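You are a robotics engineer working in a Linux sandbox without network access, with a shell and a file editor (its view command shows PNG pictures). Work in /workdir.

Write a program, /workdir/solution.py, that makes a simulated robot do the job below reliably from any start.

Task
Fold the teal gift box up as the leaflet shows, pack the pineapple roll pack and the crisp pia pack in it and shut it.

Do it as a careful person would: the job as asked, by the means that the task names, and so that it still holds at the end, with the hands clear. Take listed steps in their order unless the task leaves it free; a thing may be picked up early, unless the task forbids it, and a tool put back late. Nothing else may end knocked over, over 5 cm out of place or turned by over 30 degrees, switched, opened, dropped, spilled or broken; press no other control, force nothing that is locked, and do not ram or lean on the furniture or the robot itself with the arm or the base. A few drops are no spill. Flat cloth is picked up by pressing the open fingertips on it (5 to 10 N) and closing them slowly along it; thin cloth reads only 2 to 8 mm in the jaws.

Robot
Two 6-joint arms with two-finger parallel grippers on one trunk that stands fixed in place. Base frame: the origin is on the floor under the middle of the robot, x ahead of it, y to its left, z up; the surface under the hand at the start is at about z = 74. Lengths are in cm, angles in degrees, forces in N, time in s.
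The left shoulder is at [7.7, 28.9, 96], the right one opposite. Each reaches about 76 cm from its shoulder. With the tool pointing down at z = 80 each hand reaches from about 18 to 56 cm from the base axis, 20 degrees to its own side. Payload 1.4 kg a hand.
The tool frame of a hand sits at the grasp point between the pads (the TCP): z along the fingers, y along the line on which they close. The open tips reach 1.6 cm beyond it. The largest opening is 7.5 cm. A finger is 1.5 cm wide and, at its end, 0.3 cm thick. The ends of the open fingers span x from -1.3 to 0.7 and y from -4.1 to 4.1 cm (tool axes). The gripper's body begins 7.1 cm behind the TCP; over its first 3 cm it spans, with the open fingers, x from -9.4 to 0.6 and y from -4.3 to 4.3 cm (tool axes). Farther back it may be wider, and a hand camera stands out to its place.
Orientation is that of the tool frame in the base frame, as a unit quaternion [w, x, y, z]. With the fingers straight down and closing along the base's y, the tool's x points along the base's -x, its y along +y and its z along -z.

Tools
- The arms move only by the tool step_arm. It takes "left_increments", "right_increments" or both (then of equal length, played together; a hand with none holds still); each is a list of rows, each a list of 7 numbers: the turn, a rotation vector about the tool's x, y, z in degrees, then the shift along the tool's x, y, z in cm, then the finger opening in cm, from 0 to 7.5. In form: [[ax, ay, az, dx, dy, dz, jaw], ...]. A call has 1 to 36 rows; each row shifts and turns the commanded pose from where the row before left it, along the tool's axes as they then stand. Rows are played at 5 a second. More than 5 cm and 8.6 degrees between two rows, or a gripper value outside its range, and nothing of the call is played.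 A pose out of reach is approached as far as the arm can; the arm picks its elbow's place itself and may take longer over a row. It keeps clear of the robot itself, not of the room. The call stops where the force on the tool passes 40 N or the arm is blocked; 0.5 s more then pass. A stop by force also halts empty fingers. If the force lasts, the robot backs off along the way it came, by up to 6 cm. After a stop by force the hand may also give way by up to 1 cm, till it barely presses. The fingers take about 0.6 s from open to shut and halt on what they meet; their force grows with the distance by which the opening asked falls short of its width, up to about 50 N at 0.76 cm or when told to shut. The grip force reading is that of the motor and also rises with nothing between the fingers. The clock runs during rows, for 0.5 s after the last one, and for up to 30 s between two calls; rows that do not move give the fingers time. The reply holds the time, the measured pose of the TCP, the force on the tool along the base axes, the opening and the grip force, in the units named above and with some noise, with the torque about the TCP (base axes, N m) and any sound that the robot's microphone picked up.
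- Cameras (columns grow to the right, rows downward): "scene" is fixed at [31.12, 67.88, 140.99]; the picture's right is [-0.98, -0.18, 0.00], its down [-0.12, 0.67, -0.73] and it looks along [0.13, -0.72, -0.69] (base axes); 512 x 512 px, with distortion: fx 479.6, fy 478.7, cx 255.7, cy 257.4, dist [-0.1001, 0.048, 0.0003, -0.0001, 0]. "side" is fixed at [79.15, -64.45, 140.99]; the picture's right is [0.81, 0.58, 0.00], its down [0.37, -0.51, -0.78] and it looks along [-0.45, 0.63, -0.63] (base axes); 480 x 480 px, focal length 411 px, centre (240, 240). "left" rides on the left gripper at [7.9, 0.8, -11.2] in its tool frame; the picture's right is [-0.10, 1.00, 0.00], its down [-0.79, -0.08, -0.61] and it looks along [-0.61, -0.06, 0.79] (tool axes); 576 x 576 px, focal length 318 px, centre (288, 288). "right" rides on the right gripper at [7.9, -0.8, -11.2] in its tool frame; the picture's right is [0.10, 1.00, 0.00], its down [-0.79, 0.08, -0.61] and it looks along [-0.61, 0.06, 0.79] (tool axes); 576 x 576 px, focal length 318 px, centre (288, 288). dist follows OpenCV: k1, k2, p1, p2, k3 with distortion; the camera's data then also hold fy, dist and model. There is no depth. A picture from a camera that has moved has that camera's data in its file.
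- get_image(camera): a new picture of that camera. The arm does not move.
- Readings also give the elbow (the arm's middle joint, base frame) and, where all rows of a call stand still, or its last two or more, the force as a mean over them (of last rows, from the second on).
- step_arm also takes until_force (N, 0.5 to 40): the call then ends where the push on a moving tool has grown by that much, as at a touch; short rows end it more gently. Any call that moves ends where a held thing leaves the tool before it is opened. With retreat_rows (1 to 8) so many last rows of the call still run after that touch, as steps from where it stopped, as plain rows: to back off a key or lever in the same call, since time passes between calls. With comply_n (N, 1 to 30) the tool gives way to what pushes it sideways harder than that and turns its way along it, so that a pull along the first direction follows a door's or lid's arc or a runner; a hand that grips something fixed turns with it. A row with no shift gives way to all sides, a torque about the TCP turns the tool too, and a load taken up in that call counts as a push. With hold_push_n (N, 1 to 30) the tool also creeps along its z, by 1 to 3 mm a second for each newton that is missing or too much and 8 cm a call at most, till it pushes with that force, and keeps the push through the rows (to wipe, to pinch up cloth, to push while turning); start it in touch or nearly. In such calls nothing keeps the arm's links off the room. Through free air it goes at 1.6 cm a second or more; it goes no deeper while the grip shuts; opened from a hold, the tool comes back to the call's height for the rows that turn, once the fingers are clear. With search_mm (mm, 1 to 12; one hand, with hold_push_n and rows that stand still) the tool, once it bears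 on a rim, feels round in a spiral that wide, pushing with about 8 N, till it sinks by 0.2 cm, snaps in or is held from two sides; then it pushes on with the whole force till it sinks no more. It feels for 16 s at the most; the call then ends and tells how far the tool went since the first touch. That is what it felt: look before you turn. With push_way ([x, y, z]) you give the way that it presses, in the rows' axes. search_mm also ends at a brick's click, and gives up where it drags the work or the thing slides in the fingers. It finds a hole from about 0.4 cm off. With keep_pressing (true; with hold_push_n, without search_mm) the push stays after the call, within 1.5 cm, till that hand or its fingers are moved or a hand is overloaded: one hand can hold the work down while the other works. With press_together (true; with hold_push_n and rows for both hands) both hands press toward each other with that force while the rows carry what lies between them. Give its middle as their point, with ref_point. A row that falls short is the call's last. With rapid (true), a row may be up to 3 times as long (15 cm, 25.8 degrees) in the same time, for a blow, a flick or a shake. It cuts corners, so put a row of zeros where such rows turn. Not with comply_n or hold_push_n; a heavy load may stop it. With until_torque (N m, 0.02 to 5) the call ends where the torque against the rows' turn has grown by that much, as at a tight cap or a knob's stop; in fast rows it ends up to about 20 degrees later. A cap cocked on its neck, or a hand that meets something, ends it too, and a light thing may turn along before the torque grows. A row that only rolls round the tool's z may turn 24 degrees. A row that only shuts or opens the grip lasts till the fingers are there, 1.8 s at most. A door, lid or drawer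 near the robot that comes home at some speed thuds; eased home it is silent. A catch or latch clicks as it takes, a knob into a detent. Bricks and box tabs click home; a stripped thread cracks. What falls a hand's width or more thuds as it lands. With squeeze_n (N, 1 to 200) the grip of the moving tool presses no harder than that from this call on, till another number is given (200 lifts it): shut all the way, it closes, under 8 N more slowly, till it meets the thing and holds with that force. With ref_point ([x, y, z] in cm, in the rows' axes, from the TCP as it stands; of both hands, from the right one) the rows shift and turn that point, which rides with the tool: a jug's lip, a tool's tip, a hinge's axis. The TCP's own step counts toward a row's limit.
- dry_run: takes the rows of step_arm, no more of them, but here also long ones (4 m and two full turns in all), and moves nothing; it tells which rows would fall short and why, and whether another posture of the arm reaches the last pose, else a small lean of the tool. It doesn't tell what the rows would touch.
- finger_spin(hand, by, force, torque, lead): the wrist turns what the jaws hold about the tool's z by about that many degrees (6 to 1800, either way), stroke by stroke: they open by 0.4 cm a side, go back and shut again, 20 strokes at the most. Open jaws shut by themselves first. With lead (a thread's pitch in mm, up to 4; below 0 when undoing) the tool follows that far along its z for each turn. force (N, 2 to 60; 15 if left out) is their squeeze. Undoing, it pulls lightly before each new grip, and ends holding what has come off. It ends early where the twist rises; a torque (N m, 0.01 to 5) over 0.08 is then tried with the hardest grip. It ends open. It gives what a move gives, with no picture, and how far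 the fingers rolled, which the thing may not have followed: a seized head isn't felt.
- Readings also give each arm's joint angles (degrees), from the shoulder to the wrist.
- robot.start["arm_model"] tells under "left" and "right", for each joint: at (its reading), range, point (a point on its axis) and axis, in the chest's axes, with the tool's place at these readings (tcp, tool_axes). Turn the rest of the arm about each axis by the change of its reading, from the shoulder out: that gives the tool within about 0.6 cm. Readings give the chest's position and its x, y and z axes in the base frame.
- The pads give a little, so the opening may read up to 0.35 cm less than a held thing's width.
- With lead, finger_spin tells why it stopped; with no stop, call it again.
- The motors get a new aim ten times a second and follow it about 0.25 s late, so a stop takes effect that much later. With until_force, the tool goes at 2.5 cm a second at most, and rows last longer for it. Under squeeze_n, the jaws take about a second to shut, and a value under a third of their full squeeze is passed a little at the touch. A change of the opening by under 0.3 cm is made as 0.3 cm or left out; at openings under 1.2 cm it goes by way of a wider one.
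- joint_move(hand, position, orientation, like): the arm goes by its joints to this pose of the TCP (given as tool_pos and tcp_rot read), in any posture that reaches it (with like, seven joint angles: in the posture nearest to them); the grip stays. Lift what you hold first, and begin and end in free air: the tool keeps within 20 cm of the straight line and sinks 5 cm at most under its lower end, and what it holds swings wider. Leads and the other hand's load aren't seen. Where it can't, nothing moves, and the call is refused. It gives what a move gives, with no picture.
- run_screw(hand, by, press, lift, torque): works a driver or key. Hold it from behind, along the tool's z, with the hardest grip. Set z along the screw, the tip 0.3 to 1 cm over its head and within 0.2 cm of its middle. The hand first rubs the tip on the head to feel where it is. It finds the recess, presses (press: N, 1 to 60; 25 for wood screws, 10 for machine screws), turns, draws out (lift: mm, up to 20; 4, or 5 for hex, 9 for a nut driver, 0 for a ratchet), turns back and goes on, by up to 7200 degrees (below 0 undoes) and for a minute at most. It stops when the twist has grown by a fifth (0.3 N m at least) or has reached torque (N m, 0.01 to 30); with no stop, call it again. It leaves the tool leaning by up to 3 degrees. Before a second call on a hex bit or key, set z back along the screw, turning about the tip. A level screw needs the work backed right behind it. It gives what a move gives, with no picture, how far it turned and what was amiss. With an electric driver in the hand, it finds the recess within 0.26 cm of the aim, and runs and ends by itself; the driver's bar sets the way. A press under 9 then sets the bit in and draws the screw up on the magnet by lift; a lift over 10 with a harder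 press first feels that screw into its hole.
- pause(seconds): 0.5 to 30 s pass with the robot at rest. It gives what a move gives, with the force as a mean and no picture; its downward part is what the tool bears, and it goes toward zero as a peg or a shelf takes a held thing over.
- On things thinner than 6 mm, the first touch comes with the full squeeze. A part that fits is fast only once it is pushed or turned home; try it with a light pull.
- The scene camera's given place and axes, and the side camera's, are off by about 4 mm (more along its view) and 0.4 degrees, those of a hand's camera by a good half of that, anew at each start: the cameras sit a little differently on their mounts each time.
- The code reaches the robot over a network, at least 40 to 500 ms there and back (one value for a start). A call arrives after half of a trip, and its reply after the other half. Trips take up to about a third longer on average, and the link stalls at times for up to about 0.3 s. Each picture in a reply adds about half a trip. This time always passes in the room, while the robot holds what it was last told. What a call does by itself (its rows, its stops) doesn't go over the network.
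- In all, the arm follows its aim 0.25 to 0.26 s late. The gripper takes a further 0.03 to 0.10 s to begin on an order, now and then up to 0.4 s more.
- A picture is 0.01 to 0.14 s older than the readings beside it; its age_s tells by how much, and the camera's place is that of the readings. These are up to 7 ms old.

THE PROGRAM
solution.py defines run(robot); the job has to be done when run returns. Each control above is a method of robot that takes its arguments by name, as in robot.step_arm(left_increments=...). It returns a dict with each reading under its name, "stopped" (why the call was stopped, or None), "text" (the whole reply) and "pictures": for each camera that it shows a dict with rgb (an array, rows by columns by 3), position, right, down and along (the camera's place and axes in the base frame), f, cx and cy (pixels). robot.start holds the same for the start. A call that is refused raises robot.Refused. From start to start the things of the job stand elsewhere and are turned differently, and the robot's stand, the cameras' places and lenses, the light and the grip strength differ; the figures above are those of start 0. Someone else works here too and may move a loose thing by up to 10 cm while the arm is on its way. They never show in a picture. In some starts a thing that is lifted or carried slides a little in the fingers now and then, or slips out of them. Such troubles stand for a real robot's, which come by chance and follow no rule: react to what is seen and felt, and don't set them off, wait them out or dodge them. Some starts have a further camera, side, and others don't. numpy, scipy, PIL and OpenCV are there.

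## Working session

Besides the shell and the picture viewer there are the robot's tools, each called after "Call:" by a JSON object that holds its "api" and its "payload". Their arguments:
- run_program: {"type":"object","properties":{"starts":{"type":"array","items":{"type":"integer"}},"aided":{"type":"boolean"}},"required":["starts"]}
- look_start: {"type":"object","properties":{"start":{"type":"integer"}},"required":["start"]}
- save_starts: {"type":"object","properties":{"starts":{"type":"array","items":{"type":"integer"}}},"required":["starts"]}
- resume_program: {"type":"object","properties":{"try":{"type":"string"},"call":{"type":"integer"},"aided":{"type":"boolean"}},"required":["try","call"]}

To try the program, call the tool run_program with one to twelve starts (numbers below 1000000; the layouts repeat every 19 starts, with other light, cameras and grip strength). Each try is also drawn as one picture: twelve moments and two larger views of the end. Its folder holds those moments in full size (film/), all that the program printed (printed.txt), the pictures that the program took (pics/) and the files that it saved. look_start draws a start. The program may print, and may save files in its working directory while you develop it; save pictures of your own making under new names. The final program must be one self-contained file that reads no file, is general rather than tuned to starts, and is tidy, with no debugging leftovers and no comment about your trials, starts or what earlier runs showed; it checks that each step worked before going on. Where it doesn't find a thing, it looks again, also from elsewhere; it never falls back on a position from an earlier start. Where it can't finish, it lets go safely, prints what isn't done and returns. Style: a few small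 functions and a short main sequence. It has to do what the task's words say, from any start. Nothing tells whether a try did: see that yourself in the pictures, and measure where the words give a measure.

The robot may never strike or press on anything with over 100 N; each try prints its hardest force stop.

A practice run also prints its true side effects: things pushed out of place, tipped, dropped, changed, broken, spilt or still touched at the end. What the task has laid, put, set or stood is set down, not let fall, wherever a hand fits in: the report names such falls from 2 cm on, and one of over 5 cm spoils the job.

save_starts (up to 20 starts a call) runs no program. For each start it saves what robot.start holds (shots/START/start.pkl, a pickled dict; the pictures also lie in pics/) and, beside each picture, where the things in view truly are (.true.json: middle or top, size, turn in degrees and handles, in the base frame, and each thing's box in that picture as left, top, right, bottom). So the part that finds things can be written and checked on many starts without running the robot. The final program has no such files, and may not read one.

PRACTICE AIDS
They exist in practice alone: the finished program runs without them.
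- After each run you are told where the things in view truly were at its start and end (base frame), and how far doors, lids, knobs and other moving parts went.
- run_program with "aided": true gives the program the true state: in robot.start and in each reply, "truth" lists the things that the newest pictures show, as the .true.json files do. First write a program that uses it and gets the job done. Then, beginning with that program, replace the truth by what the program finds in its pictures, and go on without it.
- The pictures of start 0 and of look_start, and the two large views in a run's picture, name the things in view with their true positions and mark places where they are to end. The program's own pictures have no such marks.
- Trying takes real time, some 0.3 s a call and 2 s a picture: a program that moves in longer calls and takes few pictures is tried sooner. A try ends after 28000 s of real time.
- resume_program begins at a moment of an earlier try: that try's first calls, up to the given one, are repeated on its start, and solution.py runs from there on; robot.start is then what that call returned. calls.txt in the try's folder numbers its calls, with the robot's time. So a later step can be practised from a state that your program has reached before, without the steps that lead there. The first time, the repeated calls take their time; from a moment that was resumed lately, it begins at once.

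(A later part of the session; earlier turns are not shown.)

Call:
{"api": "resume_program", "payload": {"try": "100_start14", "call": 705, "aided": true}}

```text
start 14: the program ran to its end; ended at 1074 s after 31 calls; force stops 0; side effects: none; picture: runs/101_start14/film.png
truly, at the start (base frame, cm): teal gift box middle [43.9, 5.6, 74.1], turned -108.0 degrees; pineapple roll pack middle [61.5, 30.3, 74.9], turned -22.0 degrees; teal gift box inside top [44.3, 5.5, 74.3], turned -108.0 degrees; crisp pia pack middle [43.2, -22.9, 74.9], turned 22.0 degrees; teal gift box right front ear middle [32.2, -1.7, 74.1], turned to -0.0 degrees (shut 90.0, open 0.0); teal gift box right inner wall middle [38.2, -11.6, 74.1], turned to 0.0 degrees (shut 90.0, open 0.0); teal gift box right wall top middle [39.3, -8.4, 74.1], turned to 0.0 degrees (shut 90.0, open 0.0); teal gift box right outer wall middle [40.3, -5.2, 74.1], turned to -0.0 degrees (shut 90.0, open 0.0); teal gift box front wall middle [35.4, 8.4, 74.1], turned to 0.0 degrees (shut 90.0, open 0.0); teal gift box right back ear middle [49.0, -7.2, 74.1], turned to 0.0 degrees (shut 90.0, open 0.0); teal gift box back wall middle [52.4, 2.8, 74.1], turned to -0.0 degrees (shut 90.0, open 0.0); teal gift box left front ear middle [38.8, 18.5, 74.1], turned to -0.0 degrees (shut 90.0, open 0.0); teal gift box right lid wing middle [57.9, -8.9, 74.1], turned to 0.0 degrees (shut 90.0, open 0.0); teal gift box left outer wall middle [47.5, 16.5, 74.1], turned to -0.0 degrees (shut 90.0, open 0.0); teal gift box left inner wall middle [49.5, 22.9, 74.1], turned to 0.0 degrees (shut 90.0, open 0.0); teal gift box lid middle [60.8, 0.1, 74.1], turned to -0.0 degrees (shut 90.0, open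 0.0)
truly, at the end (base frame, cm): teal gift box middle [44.2, 1.7, 74.1], turned -87.0 degrees; pineapple roll pack middle [43.4, 2.1, 75.2], turned 3.0 degrees; teal gift box inside top [44.6, 1.7, 74.3], turned -87.0 degrees; crisp pia pack middle [43.9, 1.3, 77.0], turned 3.0 degrees; teal gift box left lid wing middle [44.2, 8.7, 83.6], turned to 94.5 degrees (shut 90.0, open 0.0); teal gift box left wall top middle [43.7, 9.7, 80.3], turned to 81.0 degrees (shut 90.0, open 0.0); teal gift box tuck flap middle [40.4, 1.4, 89.0], turned to 62.5 degrees (shut 90.0, open 0.0); teal gift box right lid wing middle [45.0, -5.3, 83.6], turned to 94.7 degrees (shut 90.0, open 0.0); teal gift box left outer wall middle [43.6, 10.0, 77.2], turned to 89.6 degrees (shut 90.0, open 0.0); teal gift box left inner wall middle [43.7, 9.3, 77.4], turned to 98.3 degrees (shut 90.0, open 0.0); teal gift box right wall top middle [44.6, -6.3, 80.3], turned to 80.4 degrees (shut 90.0, open 0.0); teal gift box lid middle [46.5, 1.8, 84.9], turned to 35.6 degrees (shut 90.0, open 0.0); teal gift box right outer wall middle [44.7, -6.7, 77.2], turned to 89.6 degrees (shut 90.0, open 0.0); teal gift box right inner wall middle [44.6, -6.0, 77.4], turned to 98.9 degrees (shut 90.0, open 0.0); teal gift box front wall middle [38.3, 1.3, 77.2], turned to 89.8 degrees (shut 90.0, open 0.0); teal gift box back wall middle [50.0, 2.0, 77.2], turned to 91.2 degrees (shut 90.0, open 0.0)
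truly, parts that move: teal gift box right front ear turns from 90 (shut) to 0 (open) degrees: -0 at the start, -0 to 89.5 on the way, 89.5 at the end; teal gift box right inner wall turns from 90 (shut) to 0 (open) degrees: 0 at the start, 0 to 98.9 on the way, 98.9 at the end; teal gift box right wall top turns from 90 (shut) to 0 (open) degrees: 0 at the start, 0 to 80.4 on the way, 80.4 at the end; teal gift box right outer wall turns from 90 (shut) to 0 (open) degrees: -0 at the start, -0 to 89.6 on the way, 89.6 at the end; teal gift box front wall turns from 90 (shut) to 0 (open) degrees: 0 at the start, 0 to 89.8 on the way, 89.8 at the end; teal gift box right back ear turns from 90 (shut) to 0 (open) degrees: 0 at the start, 0 to 0 on the way, 0 at the end; teal gift box back wall turns from 90 (shut) to 0 (open) degrees: -0 at the start, -0 to 91.3 on the way, 91.2 at the end; teal gift box left front ear turns from 90 (shut) to 0 (open) degrees: -0 at the start, -0 to -0 on the way, -0 at the end
Trouble while trying to shut the lid: the tuck flap has slipped from the finger
STOP in close_box could not shut the lid
```

```bash
cd /workdir && dev/ld 101 14 655 900 'hold_tuck|bend_tuck:5.. R' | sed -E 's/ LW=.*RW=[^ ]*//'
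```

```text
#706 prep:4 [43.4 1.7 4.9] d[-0.6 0.3 -0.1] q0.74 lid=38 tk=63.
== close_box after call 709 t=0
710 guide_tuck:573 L at [-3.5 0 20.4] err [0 0 -0.2] w 6.00/0
711 guide_tuck:574 L at [-2.9 0.1 18.3] err [0.1 0.2 0] w 6.00/0
712 guide_tuck:580 L at [-2.5 0.6 14.7] err [-0.4 0.5 -1.2] w 6.00/0
713 guide_tuck:581 L at [-2.1 0.2 15.6] err [0 0.2 -0.3] w 6.00/0
714 guide_tuck:581 L at [-1.7 0.1 16.1] err [0.4 0.1 0.2] w 6.00/0
#715 guide_tuck:582 [45.1 1.9 3.3] d[-0.6 0.2 0.3] q0.74 lid=46 tk=74.
719 guide_tuck:580 L at [0.4 0.5 12.5] err [0.8 0.5 0] w 4.26/0
720 guide_tuck:581 L at [-0.5 0.1 12.3] err [0 0.1 -0.2] w 4.26/0
#721 guide_tuck:582 [44.7 1.8 4.3] d[-0.6 0.2 0.3] q0.70 lid=55 tk=62.
725 back_off:67 L at [-0.1 0.2 12.4] err [-0.1 0 0.1] w 5.76/0
726 back_off:67 L at [0.3 3.5 17] err [0.2 0.2 0.2] w 7.26/0
728 back_off:70 L at [-8.9 24 23.2] err [0 0.1 0.2] w 7.26/0
729 back_off:67 R at [-12.6 -25.9 22.8] err [0 0 0] w 7.50/0
730 back_off:67 R at [-13.7 -28 27.8] err [0 0 -0.2] w 7.50/0
732 back_off:70 R at [-12.5 -25.9 22.8] err [0.1 0.1 -0.2] w 7.50/0
#733 close_box:610 [43.6 2 3.9] d[-0.6 0.3 0.9] q0.75 lid=38/36 tk=62.
== STOP could not shut the lid
```

```bash
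cd /workdir && cat solution.py && cat dev/job.py
```

```text
import sys; sys.path.insert(0,'/workdir/dev')
import hz
from job import *
def prep(box,*h): box.look({'lid':40,'tuck':65})
def run(robot): hz.drive(robot,[prep,close_box],'100',at=706,deep=('shut_lid:',))
from sight import *
from contextlib import suppress

PACKS = {'yellow': 'pineapple roll pack', 'red': 'crisp pia pack'}
PACK_GRIP = {'yellow': 4.6, 'red': 5.1}
SURVEY = [((-70, 15, -30), (38, 22, 9)), ((-50, 50, -45), (32, 12, 9)), ((-10, 55, -15), (40, 14, 11)),
          ((10, -10, -15), (40, 14, 17)), ((-80, 0, 0), (46, 22, 17)), ((-80, 50, 45), (42, 20, 13))]

EAR_WAYS = {  # x, y, z, heading, pitch, lean
    'back': [(8.8, 13.1, 2.6, -90, 57, 0), (5.6, 13.1, 2.6, -90, 57, 0), (3.3, 12.2, 2.6, -85, 55, 5), (2.1, 10.4, 2.7, -75, 52, 5),
             (1.9, 8.2, 2.7, -65, 50, 5), (2.3, 6.3, 2.5, -55, 50, 5), (3.4, 5, 2.2, -45, 50, 5)],
    'front': [(-9, 12.8, 1.3, -90, 48, 22), (-5.6, 12.8, 1.3, -90, 48, 22), (-3.8, 12.1, 1.8, -90, 48, 18), (-2.6, 10.5, 2.6, -90, 50, 10),
              (-2.3, 8.3, 2.9, -90, 50, 3), (-2.8, 6.3, 2.7, -90, 50, 0), (-3.9, 4.9, 2.3, -90, 50, 0)]}
SIDE_RISE = [  # y, z, lean, opening, inward force, upward force
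    (17.2, 3.3, 45, 0, .8, .5), (15.8, 5.6, 45, 0, .6, .6), (13.8, 7.5, 42, 3.5, .7, .5), (11.4, 8.8, 42, 6, .8, .2),
    (8.6, 9.3, 42, 6.5, 1, -.2), (6.25, 9.05, 42, 6.5, 1.2, -.8)]
SIDE_ROLL = [(5.1, 8.3, 38, 6, 1.1, -1.6), (4.25, 7.1, 28, 5.6, .4, -2), (3.8, 5.4, 18, 5.3, -.3, -2.2), (4.15, 3.35, 8, 4.65, 0, -2),
             (4.85, 2.15, 3, 3.9, 0, -1.5), (5.7, 1.6, 0, 3, 0, -1)]
LATCHED = {'outer': 89.6, 'top': 81, 'inner': 98.5, 'front ear': 90, 'back ear': 90}
WING_WAY = [  # x, y, heading, lean
    (8.6, 11.1, -90, 0), (5.6, 11.1, -90, 0), (3.7, 10.6, -85, 5), (2.6, 9.3, -75, 5),
    (2.4, 7.4, -65, 5), (2.7, 5.6, -55, 5), (3.3, 4.7, -50, 5), (4.15, 4.1, -45, 5)]
LID_WAYS = [  # lid, tuck, lean, opening
    [(3, 65, 65, 6), (5, 82, 65, 6), (6, 100, 65, 6)],
    [(7, 100, 20, 6), (8, 100, -28, 6), (10, 102, -29, 4.3), (22, 112, -18, 4.3), (38, 118, -3, 4.3)],
    [(53, 119, 12, 4.3)],
    [(62, 119, 21, 4.3), (70, 113, 30, 4.3)]]


def sided(hand, point, heading, pitch, lean=0, aside=0.):
    """A pose that is given for the left hand, mirrored for the right."""
    return hand_at(np.multiply(point, (1, hand.sign, 1)), attitude(hand.sign * heading, pitch, hand.sign * lean), hand.sign * aside)


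def pinch(hand, x, y, slant, off=0.):
    """The tool pose, on the flat blank, that takes a panel by its faces from the hand's side and the blank's end."""
    end, out, cosine, sine = np.sign(x) * EX, hand.sign * EY, np.cos(np.radians(slant)), np.sin(np.radians(slant))
    along, across = -cosine * end - sine * out, cosine * out - sine * end
    return hand_at((x, hand.sign * y, CARD / 2 + off), np.c_[across, np.cross(along, across), along])


def crease(length, angle):
    """The moment in N cm that bends a crease of this length to an angle."""
    return .022 * length * min(angle, .37 * angle + 8.2)


def easiest(hand, options, poses):
    """The first option whose poses the arm reaches with ease, or else the one that it reaches best."""
    return max(options, key=lambda option: min(5, *map(hand.leeway, poses(option))))


def rest_pose(hand):
    return sided(hand, (34, 25, TABLE + 23), -65, 35)


def withdraw(*hands):
    play({hand: hand.plan(moved(hand.goal, z=max(TABLE + 15 - hand.goal[2, 3], 0)), rest_pose(hand), jaw=[hand.jaw, OPEN], step=4, rest=3)
          for hand in hands}, squeeze_n=200)


def back_off(hand):
    """Let go where the hand stands and leave along the fingers; then take up the arm's command as it is."""
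    hand.rebase()
    here = hand.goal
    for pose in here, moved(here @ frame(origin=-4 * EZ), z=2):
        with suppress(Trouble):
            hand.move(pose, jaw=min(hand.width + 1.5, OPEN), rest=3)
    with suppress(Trouble):
        withdraw(hand)
        hand.move(hand.goal, rest=3)
    if hand.lag() > .7:
        hand.aim, hand.goal = hand.joints, hand.true_pose()
        hand.sent = hand.order()


def insist(box, task, done, action, *hands, tries=4):
    """Repeat an action of these hands until the pictures show that it has worked."""
    for _ in range(tries):
        if done():
            return
        try:
            action(box, *hands)
        except Trouble as trouble:
            print(f'Trouble while trying to {task}: {trouble}')
            for hand in hands:
                back_off(hand)
            box.look({name: angle for name, angle in box.folds.items() if angle > 8}, loose=1.5)
    if not done():
        raise Trouble(f'could not {task}')


def survey(box, *hands):
    """Find the blank, and learn from pictures of it where the hands and cameras truly are."""
    first = [box.view(camera, picture) for camera, picture in box.robot.start['pictures'].items()]
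    play({hand: hand.plan(rest_pose(hand), jaw=OPEN, step=4, rest=3) for hand in hands})
    box.photograph()
    for side in box.hands:
        box.mounts[side] = finger_mount([view for view in first + box.views if view.camera == side], box.given_mounts[side])
    box.state[:3] = 38, 0, 0
    box.search(first + box.views, 25, 180)
    box.look(loose=1.5, creep=0, reaches=(40, 25, 16, 10, 6, 4, 3))
    if not box.fits():
        raise Trouble('the blank is not to be seen')
    middle = np.clip(apply(box.pose, 5 * EX)[1], -9, 9)
    for angles, point in SURVEY:
        play({hand: hand.plan(moved(sided(hand, point, *angles), y=middle, z=TABLE), step=4, rest=5) for hand in hands})
        box.look(loose=0, creep=0, reaches=(25, 16, 10, 6, 4, 3), cameras=box.hands)
        box.calibrate_hands()
    box.calibrate_hands(final=True)
    withdraw(*hands)


def seek_pack(box, colour):
    """Where a pack lies on the table. If it does not show, the hands look for it on their sides."""
    for point in None, (36, 32, 18), (48, 28, 18), (28, 42, 18):
        if point:
            play({hand: hand.plan(moved(sided(hand, point, 0, 15), z=TABLE), step=4, rest=3) for hand in box.hands.values()})
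        box.photograph()
        pack = find_pack(box.views, colour)
        if pack is not None:
            return pack
    raise Trouble(f'the {PACKS[colour]} is not to be seen')


def pack_grip(pack, height, pitch=31, lean=0):
    return pack @ hand_at((-1.4, 0, height), attitude(0, pitch, lean))


def grip_gently(hand, width):
    """Close to a set width. The fingers go by whole millimetres, and would go on if they then stood wider than asked."""
    for aim in width, width - .1:
        hand.grip(5.8, rest=2)
        hand.grip(hand.width - round(hand.width - aim, 1) + .038, rest=2)
        if hand.squeeze > .9:
            return True
    return False


def take_pack(box, hand, colour, pack, leans):
    """Grip a pack gently across its width, with the first of these pitches and leans that the arm can reach."""
    for _ in range(4):
        grips = [(end, lean) for lean in leans for end in (pack, pack @ frame(turn(EZ, 180)))]
        pack, lean = easiest(hand, grips, lambda grip: [pack_grip(grip[0], z, *grip[1]) for z in (.5, 9)])
        hand.move(moved(hand.goal, z=max(TABLE + 10 - hand.goal[2, 3], 0)), pack_grip(pack, 10, *lean), pack_grip(pack, 4, *lean), jaw=OPEN, squeeze=200)
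        hand.settle(.2, 2)
        box.photograph([hand.side])
        seen = fit_pack(box.views, colour, pack)
        if seen is not None and gap(seen, pack)[0] < 2 and gap(seen, pack)[1] < 15:
            hand.move(pack_grip(seen, 3.5, *lean), pack_grip(seen, .5, *lean), step=1.5)
            hand.settle(.3, 1)
            if grip_gently(hand, PACK_GRIP[colour]):
                return lean
            hand.grip(OPEN)
        hand.move(pack_grip(pack, 12, *lean))
        pack = seek_pack(box, colour)
    raise Trouble(f'cannot grip the {PACKS[colour]}')


def park_packs(box, left, right):
    """Lay the packs to either side, out of the way of the folding."""
    packs = {colour: seek_pack(box, colour) for colour in PACKS}
    for hand, colour in zip((right, left), sorted(packs, key=lambda colour: packs[colour][1, 3])):
        spot = place(38, 40 * hand.sign, 0)

        def parked():
            packs[colour] = seek_pack(box, colour)
            return gap(packs[colour], spot)[0] < 2.5 and abs(packs[colour][1, 0]) < .4

        def park(box, hand):
            lean = take_pack(box, hand, colour, packs[colour], [(pitch, lean) for lean in (0, 12, -12) for pitch in (31, 15, 42, 0)])
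            hand.move(moved(hand.goal, z=1.4), pack_grip(spot, 1.9, *lean))
            hand.move(pack_grip(spot, .4, *lean), step=.5, push=-EZ)
            hand.grip(OPEN)
            withdraw(hand)

        insist(box, f'lay the {PACKS[colour]} aside', parked, park, hand)


def shift_blank(box, *hands):
    """Draw the flat blank square before the robot, with the fingertips as pegs in the notches behind the back ears."""
    def peg(hand, pose, y, z):
        point = apply(pose, (12.3 + .4 * (y - 9), hand.sign * y, z))
        ahead, aside, _ = point - hand.pivots[0]
        return hand_at(point, attitude(np.degrees(np.arctan2(aside, ahead)), np.interp(np.hypot(ahead, aside), (38, 60), (22, 46))))

    def skim(hand, pose, y):
        """A fingertip that is pushed ahead would dig in, so it goes a little higher."""
        way = (peg(hand, pose, y, 0) - hand.goal)[:2, 3]
        ahead = way @ hand.goal[:2, 2] / np.linalg.norm(way) / np.linalg.norm(hand.goal[:2, 2])
        return hand.plan(peg(hand, pose, y, lift[hand] + .35 * max(ahead, 0)), step=.7)

    play({hand: hand.plan(peg(hand, box.pose, 11, 8), jaw=0, rest=3) for hand in hands})
    box.look()
    start, lift = box.pose, dict.fromkeys(hands, -.2)
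    goal = place(np.clip(min(apply(start, [(12.2, 8.7, 0), (12.2, -8.7, 0)])[:, 0]) - 12.7, 28.5, 35), 0, 0)
    play({hand: hand.plan(peg(hand, start, 11, 6), peg(hand, start, 11, 1.2))
          + hand.plan(peg(hand, start, 11, -.5), step=.4, rest=3) for hand in hands})
    for hand in hands:
        hand.level(TABLE)
    length = max(gap(peg(hand, start, 8.7, 0), peg(hand, goal, 8.7, 0))[0] for hand in hands)
    for stop in [(start, 9.9)] + [(blend(start, goal, share), 8.7) for share in np.linspace(0, 1 + .5 / length, int(length / 1.5) + 2)]:
        play({hand: skim(hand, *stop) for hand in hands})
        for hand in hands:
            lift[hand] = max(lift[hand] + .8 * (TABLE + .12 - hand.tip()[2]) + .2 * max(hand.lag() - 1.2, 0), -.6)
    play({hand: hand.plan(peg(hand, goal, 9.5, .8), peg(hand, goal, 10.5, 8), rest=3) for hand in hands})
    withdraw(*hands)
    box.look(dict(x=goal[0, 3], y=0, yaw=0))


def pry(box, hand, flap, edge, out, heading, pitch, top, least):
    """Lift a flat flap to a height: one finger stands behind its crease while the other draws its edge up."""
    side, foot = np.sign(turn(EZ, heading) @ EY @ out), np.array([*edge, CARD]) + out * (.7 - OPEN)
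    pitch = easiest(hand, pitch + np.arange(0, 16, 5),
                    lambda pitch: [box.pose @ hand_at(foot, attitude(heading, pitch, side * lift), -side * 3.4) for lift in (-6, top)])

    def at(z, lift, width=OPEN):
        return box.pose @ hand_at(foot + z * EZ, attitude(heading, pitch, side * lift), -side * width / 2)

    def lever(box, hand):
        hand.move(at(7, -1.5), jaw=OPEN, squeeze=200, rest=3)
        box.look()
        hand.move(at(5, -1.5), at(1.2, -1.5))
        hand.settle()
        hand.move(at(.1, -1.5), at(0, -1.5), push=[-3 * EZ, -25 * EZ], step=.5)
        hand.move(at(0, 1.5, 6.8), push=-25 * EZ, jaw=0, swing=.5, squeeze=4)
        hand.move(at(0, top, 6.7), push=-25 * EZ, swing=3, squeeze=8)
        hand.move(at(.2, top, 6.6), at(2, top), at(8, top / 2), jaw=OPEN, squeeze=200, rest=3)
        box.look({flap: max(box[flap], 14)})

    insist(box, f'lift the {flap} flap', lambda: box.height(flap) > least, lever, hand, tries=6)
    withdraw(hand)


def pry_front(box):
    hand = box.hands['left' if box['yaw'] > 4 else 'right']
    pry(box, hand, 'front', (-11.85, 3.5 * hand.sign), -EX, -90 * hand.sign, 15, 38, 1.7)


def set_up(box, left, right):
    """Bring the blank within reach. If its front may then overhang the table, that is lifted first."""
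    box.look(creep=0)
    if box['x'] > 37:
        pry_front(box)
    insist(box, 'slide the blank into place', lambda: 27.5 < box['x'] < 36.3 and abs(box['y']) < 2.5 and abs(box['yaw']) < 7,
           shift_blank, left, right, tries=6)


def lift_back(box, hand, helper):
    """Slip a finger under the raised wing and lift the lid, and the back wall with it, while the helper holds the base."""
    def at(wall, y, x=15.75, z=-.1, lid=0):
        return box.pose @ hand_at(apply(panel_pose('lid', {'back': wall, 'lid': lid}), (x, y, z)), attitude(0, max(10 - wall / 5, 0), -55))

    def hold(z):
        return box.pose @ hand_at((-1.8, -4, z), attitude(80, 30))

    helper.move(hold(7), hold(1.3), jaw=6)
    helper.settle(.4, 1)
    helper.move(hold(.4), hold(.2), push=[-3 * EZ, -15 * EZ], step=.5, rest=3)
    box.look()
    hand.move(at(0, 13.2, 16.25, 7.3), at(0, 13.2, 16.25, 1.3), jaw=0)
    hand.move(at(0, 13, 16.25, .4), step=.5)
    hand.settle()
    hand.move(at(0, 11, 16.25, .4), at(0, 9.8, 16.25, 1.15), at(0, 8.5, 15.95, .85), at(0, 7.2, z=.45), push=-2 * EY, step=.5)
    walls = 8, 15, 22, 32, 42, 55, 68, 80, 92
    forces = [turn(EY, -wall) @ EZ * (crease(16, wall) + 9 * np.cos(np.radians(wall))) / 9.9 - 2 * EY for wall in walls]
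    hand.move(*[at(wall, 6.8, lid=wall / 7) for wall in walls], push=forces, step=1)
    hand.settle(.6, 1)
    hand.move(at(75, 6.8), at(55, 7), at(38, 7.3), at(36, 10, z=-.85), at(36, 14, z=-.85))
    helper.move(hold(.6), hold(7))
    withdraw(hand, helper)
    box.look({'back': 40, 'left wing': 20})


def lid_grip(hand, pose, wall, y=5.5, off=0., slant=63):
    return pose @ panel_pose('lid', {'back': wall}) @ pinch(hand, 17.2, y, slant, off)


def carry(box, hand, x, within=(1.3, 5)):
    """Slide the box by its lid until it stands square at this distance before the robot."""
    def at(pose, wall, *where):
        return hand_at(apply(lid_grip(hand, pose, wall, *where), TIP), lid_grip(hand, pose, max(wall, 60), slant=58 if x > 40 else 66)[:3, :3])

    def slide(box, hand):
        wall = box['back'] + .45 * box['lid']
        lift = .09 * max(60 - wall, 0)
        hand.move(at(box.pose, wall, 13.5, 1), jaw=6.5, squeeze=200)
        hand.move(at(box.pose, wall, 5.5, 1), at(box.pose, wall, 5.5, lift), step=1.5)
        hand.settle(.3, 1)
        hand.grip(0, 40)
        hand.move(at(goal, 88 if x > 40 else wall, 5.5, lift), step=1)
        hand.settle(.2, 2)
        hand.grip(6.5)
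        hand.move(at(goal, wall + 3), at(goal, wall + 3, 13.5), step=1.5)
        withdraw(hand)
        box.look({'x': x, 'y': 0, 'yaw': 0, 'back': wall, 'left wing': 12, 'lid': 2})

    goal = place(x, 0, 0)
    insist(box, 'move the box into reach', lambda: np.less(gap(box.pose, goal), within).all(), slide, hand)


def lift_flaps(box, left, right):
    """Get every panel that has to be taken hold of off the table."""
    def lift(box, *hands):
        pry(box, left, 'left wing', (18.3, 12.35), EY, 0, 30, 38, .65)
        lift_back(box, *hands)

    insist(box, 'lift the back wall', lambda: box['back'] > 30, lift, left, right)
    carry(box, left, 35.7)
    pry_front(box)
    for hand in right, left:
        pry(box, hand, hand.side + ' inner', (1, 20.9 * hand.sign), hand.sign * EY, 0, 15, 42, .75)


def twist_wall(box, hand, wall, grip, bend, least, leave):
    """Take a wall by its ear and hold it bent far over, until it stays standing."""
    ear = f'{hand.side} {wall} ear'

    def at(angle, out=0., sink=0., bent=None):
        bent = np.interp(angle, (40, 90, 157), (bend, 0, -22)) if bent is None else bent
        return moved(pose @ panel_pose(ear, {wall: angle, ear: bent}) @ moved(grip, y=hand.sign * out), z=-sink)

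    def near(out):
        return hand_at(apply(at(max(box[wall], 27), out, bent=box[ear]), TIP), at(first)[:3, :3])

    pose, first = box.pose, max(box[wall], 41)
    hand.move(moved(at(75, 6), z=4), moved(near(3.5), z=2), jaw=2.6, squeeze=200, rest=3)
    box.look()
    pose = box.pose
    hand.move(near(3.5), step=1)
    hand.settle(.2, 2)
    hand.move(near(0), step=1)
    hand.settle(.3, 1)
    for dwell in 20, 30, 30:
        hand.grip(0, 30)
        if hand.width < .1:
            raise Trouble(f'the {ear} is not between the fingers')
        hand.move(*[at(angle, sink=.2) for angle in np.linspace(first, 157, 14)], push=-3 * EZ)
        hand.settle(.2, 1)
        box.robot.pause(seconds=dwell)
        first = least + 2
        hand.move(*[at(angle, sink=.2) for angle in np.linspace(157, first, 8)[1:]], push=-EZ)
        hand.move(at(first), jaw=3.2, rest=4)
        box.look({wall: first, f'left {wall} ear': -10, f'right {wall} ear': -10})
        if box[wall] > least:
            break
    hand.grip(0, 30)
    hand.move(at(leave, sink=.2, bent=-5), push=-3 * EZ, step=1)
    hand.grip(2.6)
    hand.move(at(leave, 4, bent=-5), moved(at(leave, 6, bent=-5), z=5))
    withdraw(hand)
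    box.look({wall: leave})


def raise_walls(box, left, right):
    insist(box, 'stand the back wall up', lambda: box['back'] > 70,
           lambda box, hand: twist_wall(box, hand, 'back', pinch(hand, 9.35, 11.2, 58), 18, 76, 82), right)
    carry(box, left, 42.7)
    insist(box, 'stand the front wall up', lambda: box['front'] > 62,
           lambda box, hand: twist_wall(box, hand, 'front', pinch(hand, -9.45, 11.8, 61), 15, 85, 70), right)


def lean_lid(box, hand, wall):
    hand.move(moved(lid_grip(hand, box.pose, wall), z=-.1), push=-5 * EZ, step=.5)
    hand.settle(.35, 1)
    box.look({'back': wall})


def hold_lid(box, hand, wall):
    """Pinch the standing lid and press the box to the table with it."""
    now = max(box['back'], 74)
    hand.move(lid_grip(hand, box.pose, now, 14, .5), jaw=6, squeeze=200)
    hand.move(lid_grip(hand, box.pose, now, 5.5, .3), lid_grip(hand, box.pose, now), step=1.5)
    hand.settle(.3, 1)
    hand.grip(0, 50)
    lean_lid(box, hand, wall)


def let_slip(box, hand):
    """Open a pinch and leave to the side."""
    hand.move(hand.goal, rest=2)
    hand.grip(4.5)
    hand.move(moved(hand.goal, *8.5 * hand.sign * box.pose[:3, 1] + EZ))
    withdraw(hand)


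def sweep_ear(box, hand, wall):
    """Push an ear in and far over with the fingertips, so that it stays in."""
    way = [box.pose @ sided(hand, stop[:3], *stop[3:]) for stop in EAR_WAYS[wall]]
    inward = -EX if wall == 'back' else EX
    forces = [crease(5.5, angle) / 4.3 * turn(EZ, -angle * hand.sign * inward[0]) @ inward for angle in (0, 10, 35, 60, 90, 120, 150)]
    hand.move(moved(way[0], y=4 * hand.sign, z=5), way[0], jaw=0, squeeze=200)
    hand.settle(.3, 1)
    hand.move(*way[:5], push=forces[:5], step=1)
    hand.settle(.4, 1)
    hand.move(*way[5:], push=forces[5:], step=1)
    hand.settle(.2, 2)
    box.robot.pause(seconds=2)
    hand.move(*way[5:2:-1], box.pose @ sided(hand, (-1.5 * inward[0], 12, 9), -80, 45), step=1, rest=3)
    box.look({f'{hand.side} {wall} ear': 80, wall: box[wall]})


def nudge_front(box, hand):
    """Push the front wall upright again."""
    def at(x, z):
        return box.pose @ sided(hand, (x, 5, z), -90, 35, 12)

    hand.move(at(-10.5, 10), at(-10, 4), jaw=0)
    hand.move(at(-6.6, 4), step=1, push=EX)
    hand.settle(.3, 1)
    hand.move(at(-8.5, 4.2), at(-9, 10), step=.8, rest=3)
    box.look({'front': 86})


def fold_ears(box, left, right):
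    for hand, helper in (right, left), (left, right):
        carry(box, left, 42.5, (2.2, 6))
        hold_lid(box, helper, 81)
        for wall in 'back', 'front':
            sweep_ear(box, hand, wall)
        nudge_front(box, hand)
        withdraw(hand)
        let_slip(box, helper)
        box.look()


def roll_side(box, hand, helper):
    """Sweep a side up, roll it over the ears between the fingers, and press its tabs home."""
    def at(y, z, lean, jaw=0, *_):
        deep = np.interp(z, (1.5, 4.6), (1, 0)) * (y < 9)
        return box.pose @ sided(hand, (-2.1 + .8 * deep, y, z), 0, np.interp(y, (14, 19.5), (36 - 5 * deep, 20)), -lean, -jaw / 2)

    def follow(way, step):
        hand.move(*[at(*stop) for stop in way], jaw=[stop[3] for stop in way], push=[(0, -hand.sign * stop[4], stop[5]) for stop in way], step=step)

    hold_lid(box, helper, 88 if box[helper.side + ' outer'] > 80 else 81)
    hand.move(at(22.3, 7, 45), at(22.3, .9, 45), jaw=0, squeeze=200)
    hand.settle(.2, 2)
    hand.move(at(21.3, .55, 45), at(19.6, .55, 45), at(18.6, 1.4, 45), step=.7)
    follow(SIDE_RISE, 1)
    box.look({hand.side + ' outer': 88, hand.side + ' top': 10, hand.side + ' inner': 32})
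    lean_lid(box, helper, 90)
    follow(SIDE_ROLL, .7)
    hand.settle(.3, 1)
    for squeeze in 32, 40, 50:
        hand.move(at(7.8, 1.6, 0), jaw=0, squeeze=squeeze, rest=8)
        hand.move(at(8, 1.5, -14), push=-8 * EZ, swing=2.5, rest=5)
        hand.move(at(8, 1.7, -12), rest=2)
        hand.move(hand.goal, at(7.7, 1.8, 0), jaw=3, swing=4)
        if hand.clicks > 1:
            break
    withdraw(hand)
    let_slip(box, helper)
    box.look({f'{hand.side} {part}': angle for part, angle in LATCHED.items()})


def fold_sides(box, left, right):
    for hand, helper in (left, right), (right, left):
        carry(box, left, 42.5, (2.2, 6))
        hand.clicks = helper.clicks = 0
        insist(box, f'latch the {hand.side} side', lambda: box[hand.side + ' outer'] > 80 and hand.clicks > 1, roll_side, hand, helper, tries=3)
        box.fix({f'{hand.side} {part}': angle for part, angle in LATCHED.items()})
    box.fix({'front': 89.5, 'back': 89.6})


def put_pack(box, hand, colour, level):
    """Set a pack down in the box, lengthwise."""
    def at(x, y, z):
        return pack_grip(box.pose @ frame(origin=(x, hand.sign * y, 0)), z)

    take_pack(box, hand, colour, seek_pack(box, colour), [(31, 0)])
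    hand.move(moved(hand.goal, z=10), at(-3, 16, 11), at(-3, 0, 10), at(.2, 0, 8), step=2.5)
    hand.settle(.2, 2)
    box.look()
    hand.move(at(.3, 0, level + 1.5), step=1.5)
    hand.move(at(.5, 0, level + .4), step=.5, push=-EZ)
    hand.grip(6.4)
    hand.move(at(.4, 0, 7), at(-3, 0, 11), at(-3, 16, 13))
    withdraw(hand)
    box.look()


def fill(box, left, right):
    box.filled = True
    put_pack(box, left, 'yellow', CARD)
    put_pack(box, right, 'red', CARD + 1.8)


def tuck_grip(hand, pose, tuck=0, lid=1, x=24.9):
    return pose @ panel_pose('tuck', {'back': 89, 'lid': lid, 'tuck': tuck}) @ pinch(hand, x, 4.3, 50)


def hold_tuck(box, hand):
    """Pinch the top of the standing lid and press the box to the table with it."""
    near = tuck_grip(hand, box.pose, x=25.4)
    hand.move(moved(near, -6, 13 * hand.sign), moved(near, *7 * hand.sign * box.pose[:3, 1]), jaw=5, squeeze=200)
    hand.move(tuck_grip(hand, box.pose), step=1.5)
    hand.settle(.3, 1)
    hand.grip(0, 50)
    hand.move(moved(hand.goal, z=-.1), push=-4 * EZ, rest=3)
    box.look()


def sweep_wing(box, hand, helper):
    """Push a wing in and hold it far over, so that it stays in."""
    def at(x, y, heading, lean):
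        return box.pose @ sided(hand, (x, y, 11.8), heading, 57, lean)

    hold_tuck(box, helper)
    way = [at(*stop) for stop in WING_WAY]
    forces = [crease(10.7, angle) / 4 * turn(EZ, hand.sign * angle) @ -EX for angle in (0, 10, 35, 60, 90, 120, 138, 155)]
    hand.move(at(3, 17, -90, 0), at(8.6, 15.5, -90, 0), way[0], jaw=0, squeeze=200)
    hand.settle(.3, 1)
    hand.move(*way[:5], push=forces[:5], step=1)
    hand.settle(.3, 1)
    hand.move(*way[5:], push=forces[5:], step=1)
    hand.settle(.2, 2)
    box.robot.pause(seconds=15)
    hand.move(*way[6:3:-1], at(-.5, 8, -70, 5), at(-1, 15, -80, 0), step=1)
    withdraw(hand)
    let_slip(box, helper)
    box.look({hand.side + ' wing': 92})


def fold_wings(box, left, right):
    for hand, helper in (right, left), (left, right):
        sweep_wing(box, hand, helper)


def bend_tuck(box, hand):
    """Bend the tuck flap over, but not so far that it loses the spring that keeps the box shut."""
    def at(tuck):
        return moved(tuck_grip(hand, box.pose, tuck, -1), z=-.1)

    hold_tuck(box, hand)
    hand.move(*map(at, np.linspace(10, 84, 8)), push=-3 * EZ)
    hand.settle(.3, 1)
    box.robot.pause(seconds=10)
    hand.move(at(74), at(64), at(54), push=-2 * EZ)
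    hand.move(hand.goal)
    hand.grip(2)
    hand.move(hand.goal @ frame(origin=-6 * EZ), step=1.5)
    withdraw(hand)
    box.look({'tuck': 52, 'lid': 0})


def lid_point(panel, x, lid, tuck=0, off=.1):
    return apply(panel_pose(panel, {'back': 89.6, 'lid': lid, 'tuck': tuck}), (x, 0, -off))


def tucked(box):
    return box['lid'] > 63 and box['lid'] + box['tuck'] > 163


def back_up(box, hand):
    """Set the fingertips behind the box, so that it cannot slide away."""
    def at(x, y, z):
        return box.pose @ sided(hand, (x, y, z), -87, 45, -12)

    hand.move(at(9, 17, 9), at(9, 2, 3.5), jaw=0, squeeze=200)
    hand.move(at(6.3, 2, 3.5), step=.7)
    hand.settle(.3, 1)


def guide_tuck(box, hand, helper):
    """Lower the lid between two fingertips: one on the lid, and one that holds the tuck flap in behind the front wall."""
    def touch(lid, tuck, off=0.):
        return lid_point('tuck', 28.8, lid, tuck) + turn(EY, -max(lid + tuck, 82)) @ (off, 0, -2.3)

    def at(lid, tuck, lean, jaw, off=0.):
        return box.pose @ hand_at(touch(lid, tuck, off), attitude(-90, 52, lean), -jaw / 2)

    start = box['lid'], box['tuck'], 65, 6
    hand.move(moved(at(*start, 3), y=14, z=1), at(*start, 3), jaw=6, squeeze=200)
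    hand.move(at(*start, .6), step=.8)
    hand.settle(.2, 2)
    for way in LID_WAYS:
        if way is LID_WAYS[2]:
            back_up(box, helper)
        way = np.maximum(way, (start[0], start[1], start[0] - 40, 0))
        hand.move(*[at(*stop) for stop in way], jaw=way[:, 3], push=[turn(EY, -.6 * lid) @ EZ * -2.5 for lid in way[:, 0]], step=.6, swing=4)
        hand.settle(.25, 2)
        box.look({'lid': way[-1, 0], 'tuck': way[-1, 1]})
        if box['tuck'] < 72:
            raise Trouble('the tuck flap has slipped from the finger')


def shut_lid(box, hand, helper):
    """Lead the tuck flap in and press the lid home."""
    def at(lid, off=.1, jaw=OPEN):
        return box.pose @ hand_at(lid_point('lid', 19.3, lid, off=off), attitude(-90, 52, 22), jaw / 2)

    if tucked(box):
        hand.move(at(box['lid'], 5), at(box['lid'], 1), jaw=OPEN, squeeze=200)
    else:
        guide_tuck(box, hand, helper)
        hand.move(at(73), jaw=OPEN, push=-2 * EZ, step=.3, rest=3)
        box.look({'lid': 73, 'tuck': 90})
    if tucked(box):
        hand.move(at(max(box['lid'], 82)), at(91), push=[-5 * EZ, -8 * EZ], step=.4)
        hand.settle(.2, 1)
        box.robot.pause(seconds=20)
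    hand.move(moved(hand.goal, z=2), moved(hand.goal, z=7), step=1)
    helper.move(moved(helper.goal, x=2), moved(helper.goal, 2, 14 * helper.sign, 5))
    withdraw(hand, helper)
    box.look({'lid': 88, 'tuck': 90} if tucked(box) else {'lid': 50, 'tuck': 68})


def close_box(box, left, right):
    insist(box, 'bend the tuck flap', lambda: box['tuck'] > 38, bend_tuck, right)
    insist(box, 'shut the lid', lambda: box['lid'] > 86, shut_lid, left, right, tries=1)


STEPS = [(survey, 'find the blank'), (park_packs, 'lay the packs aside'), (set_up, 'slide the blank into place'),
         (lift_flaps, 'lift the flaps'), (raise_walls, 'stand the front and back walls up'), (fold_ears, 'fold the ears in'),
         (fold_sides, 'roll the sides over'), (fill, 'put the packs in'), (fold_wings, 'fold the wings in'), (close_box, 'shut the box')]
```

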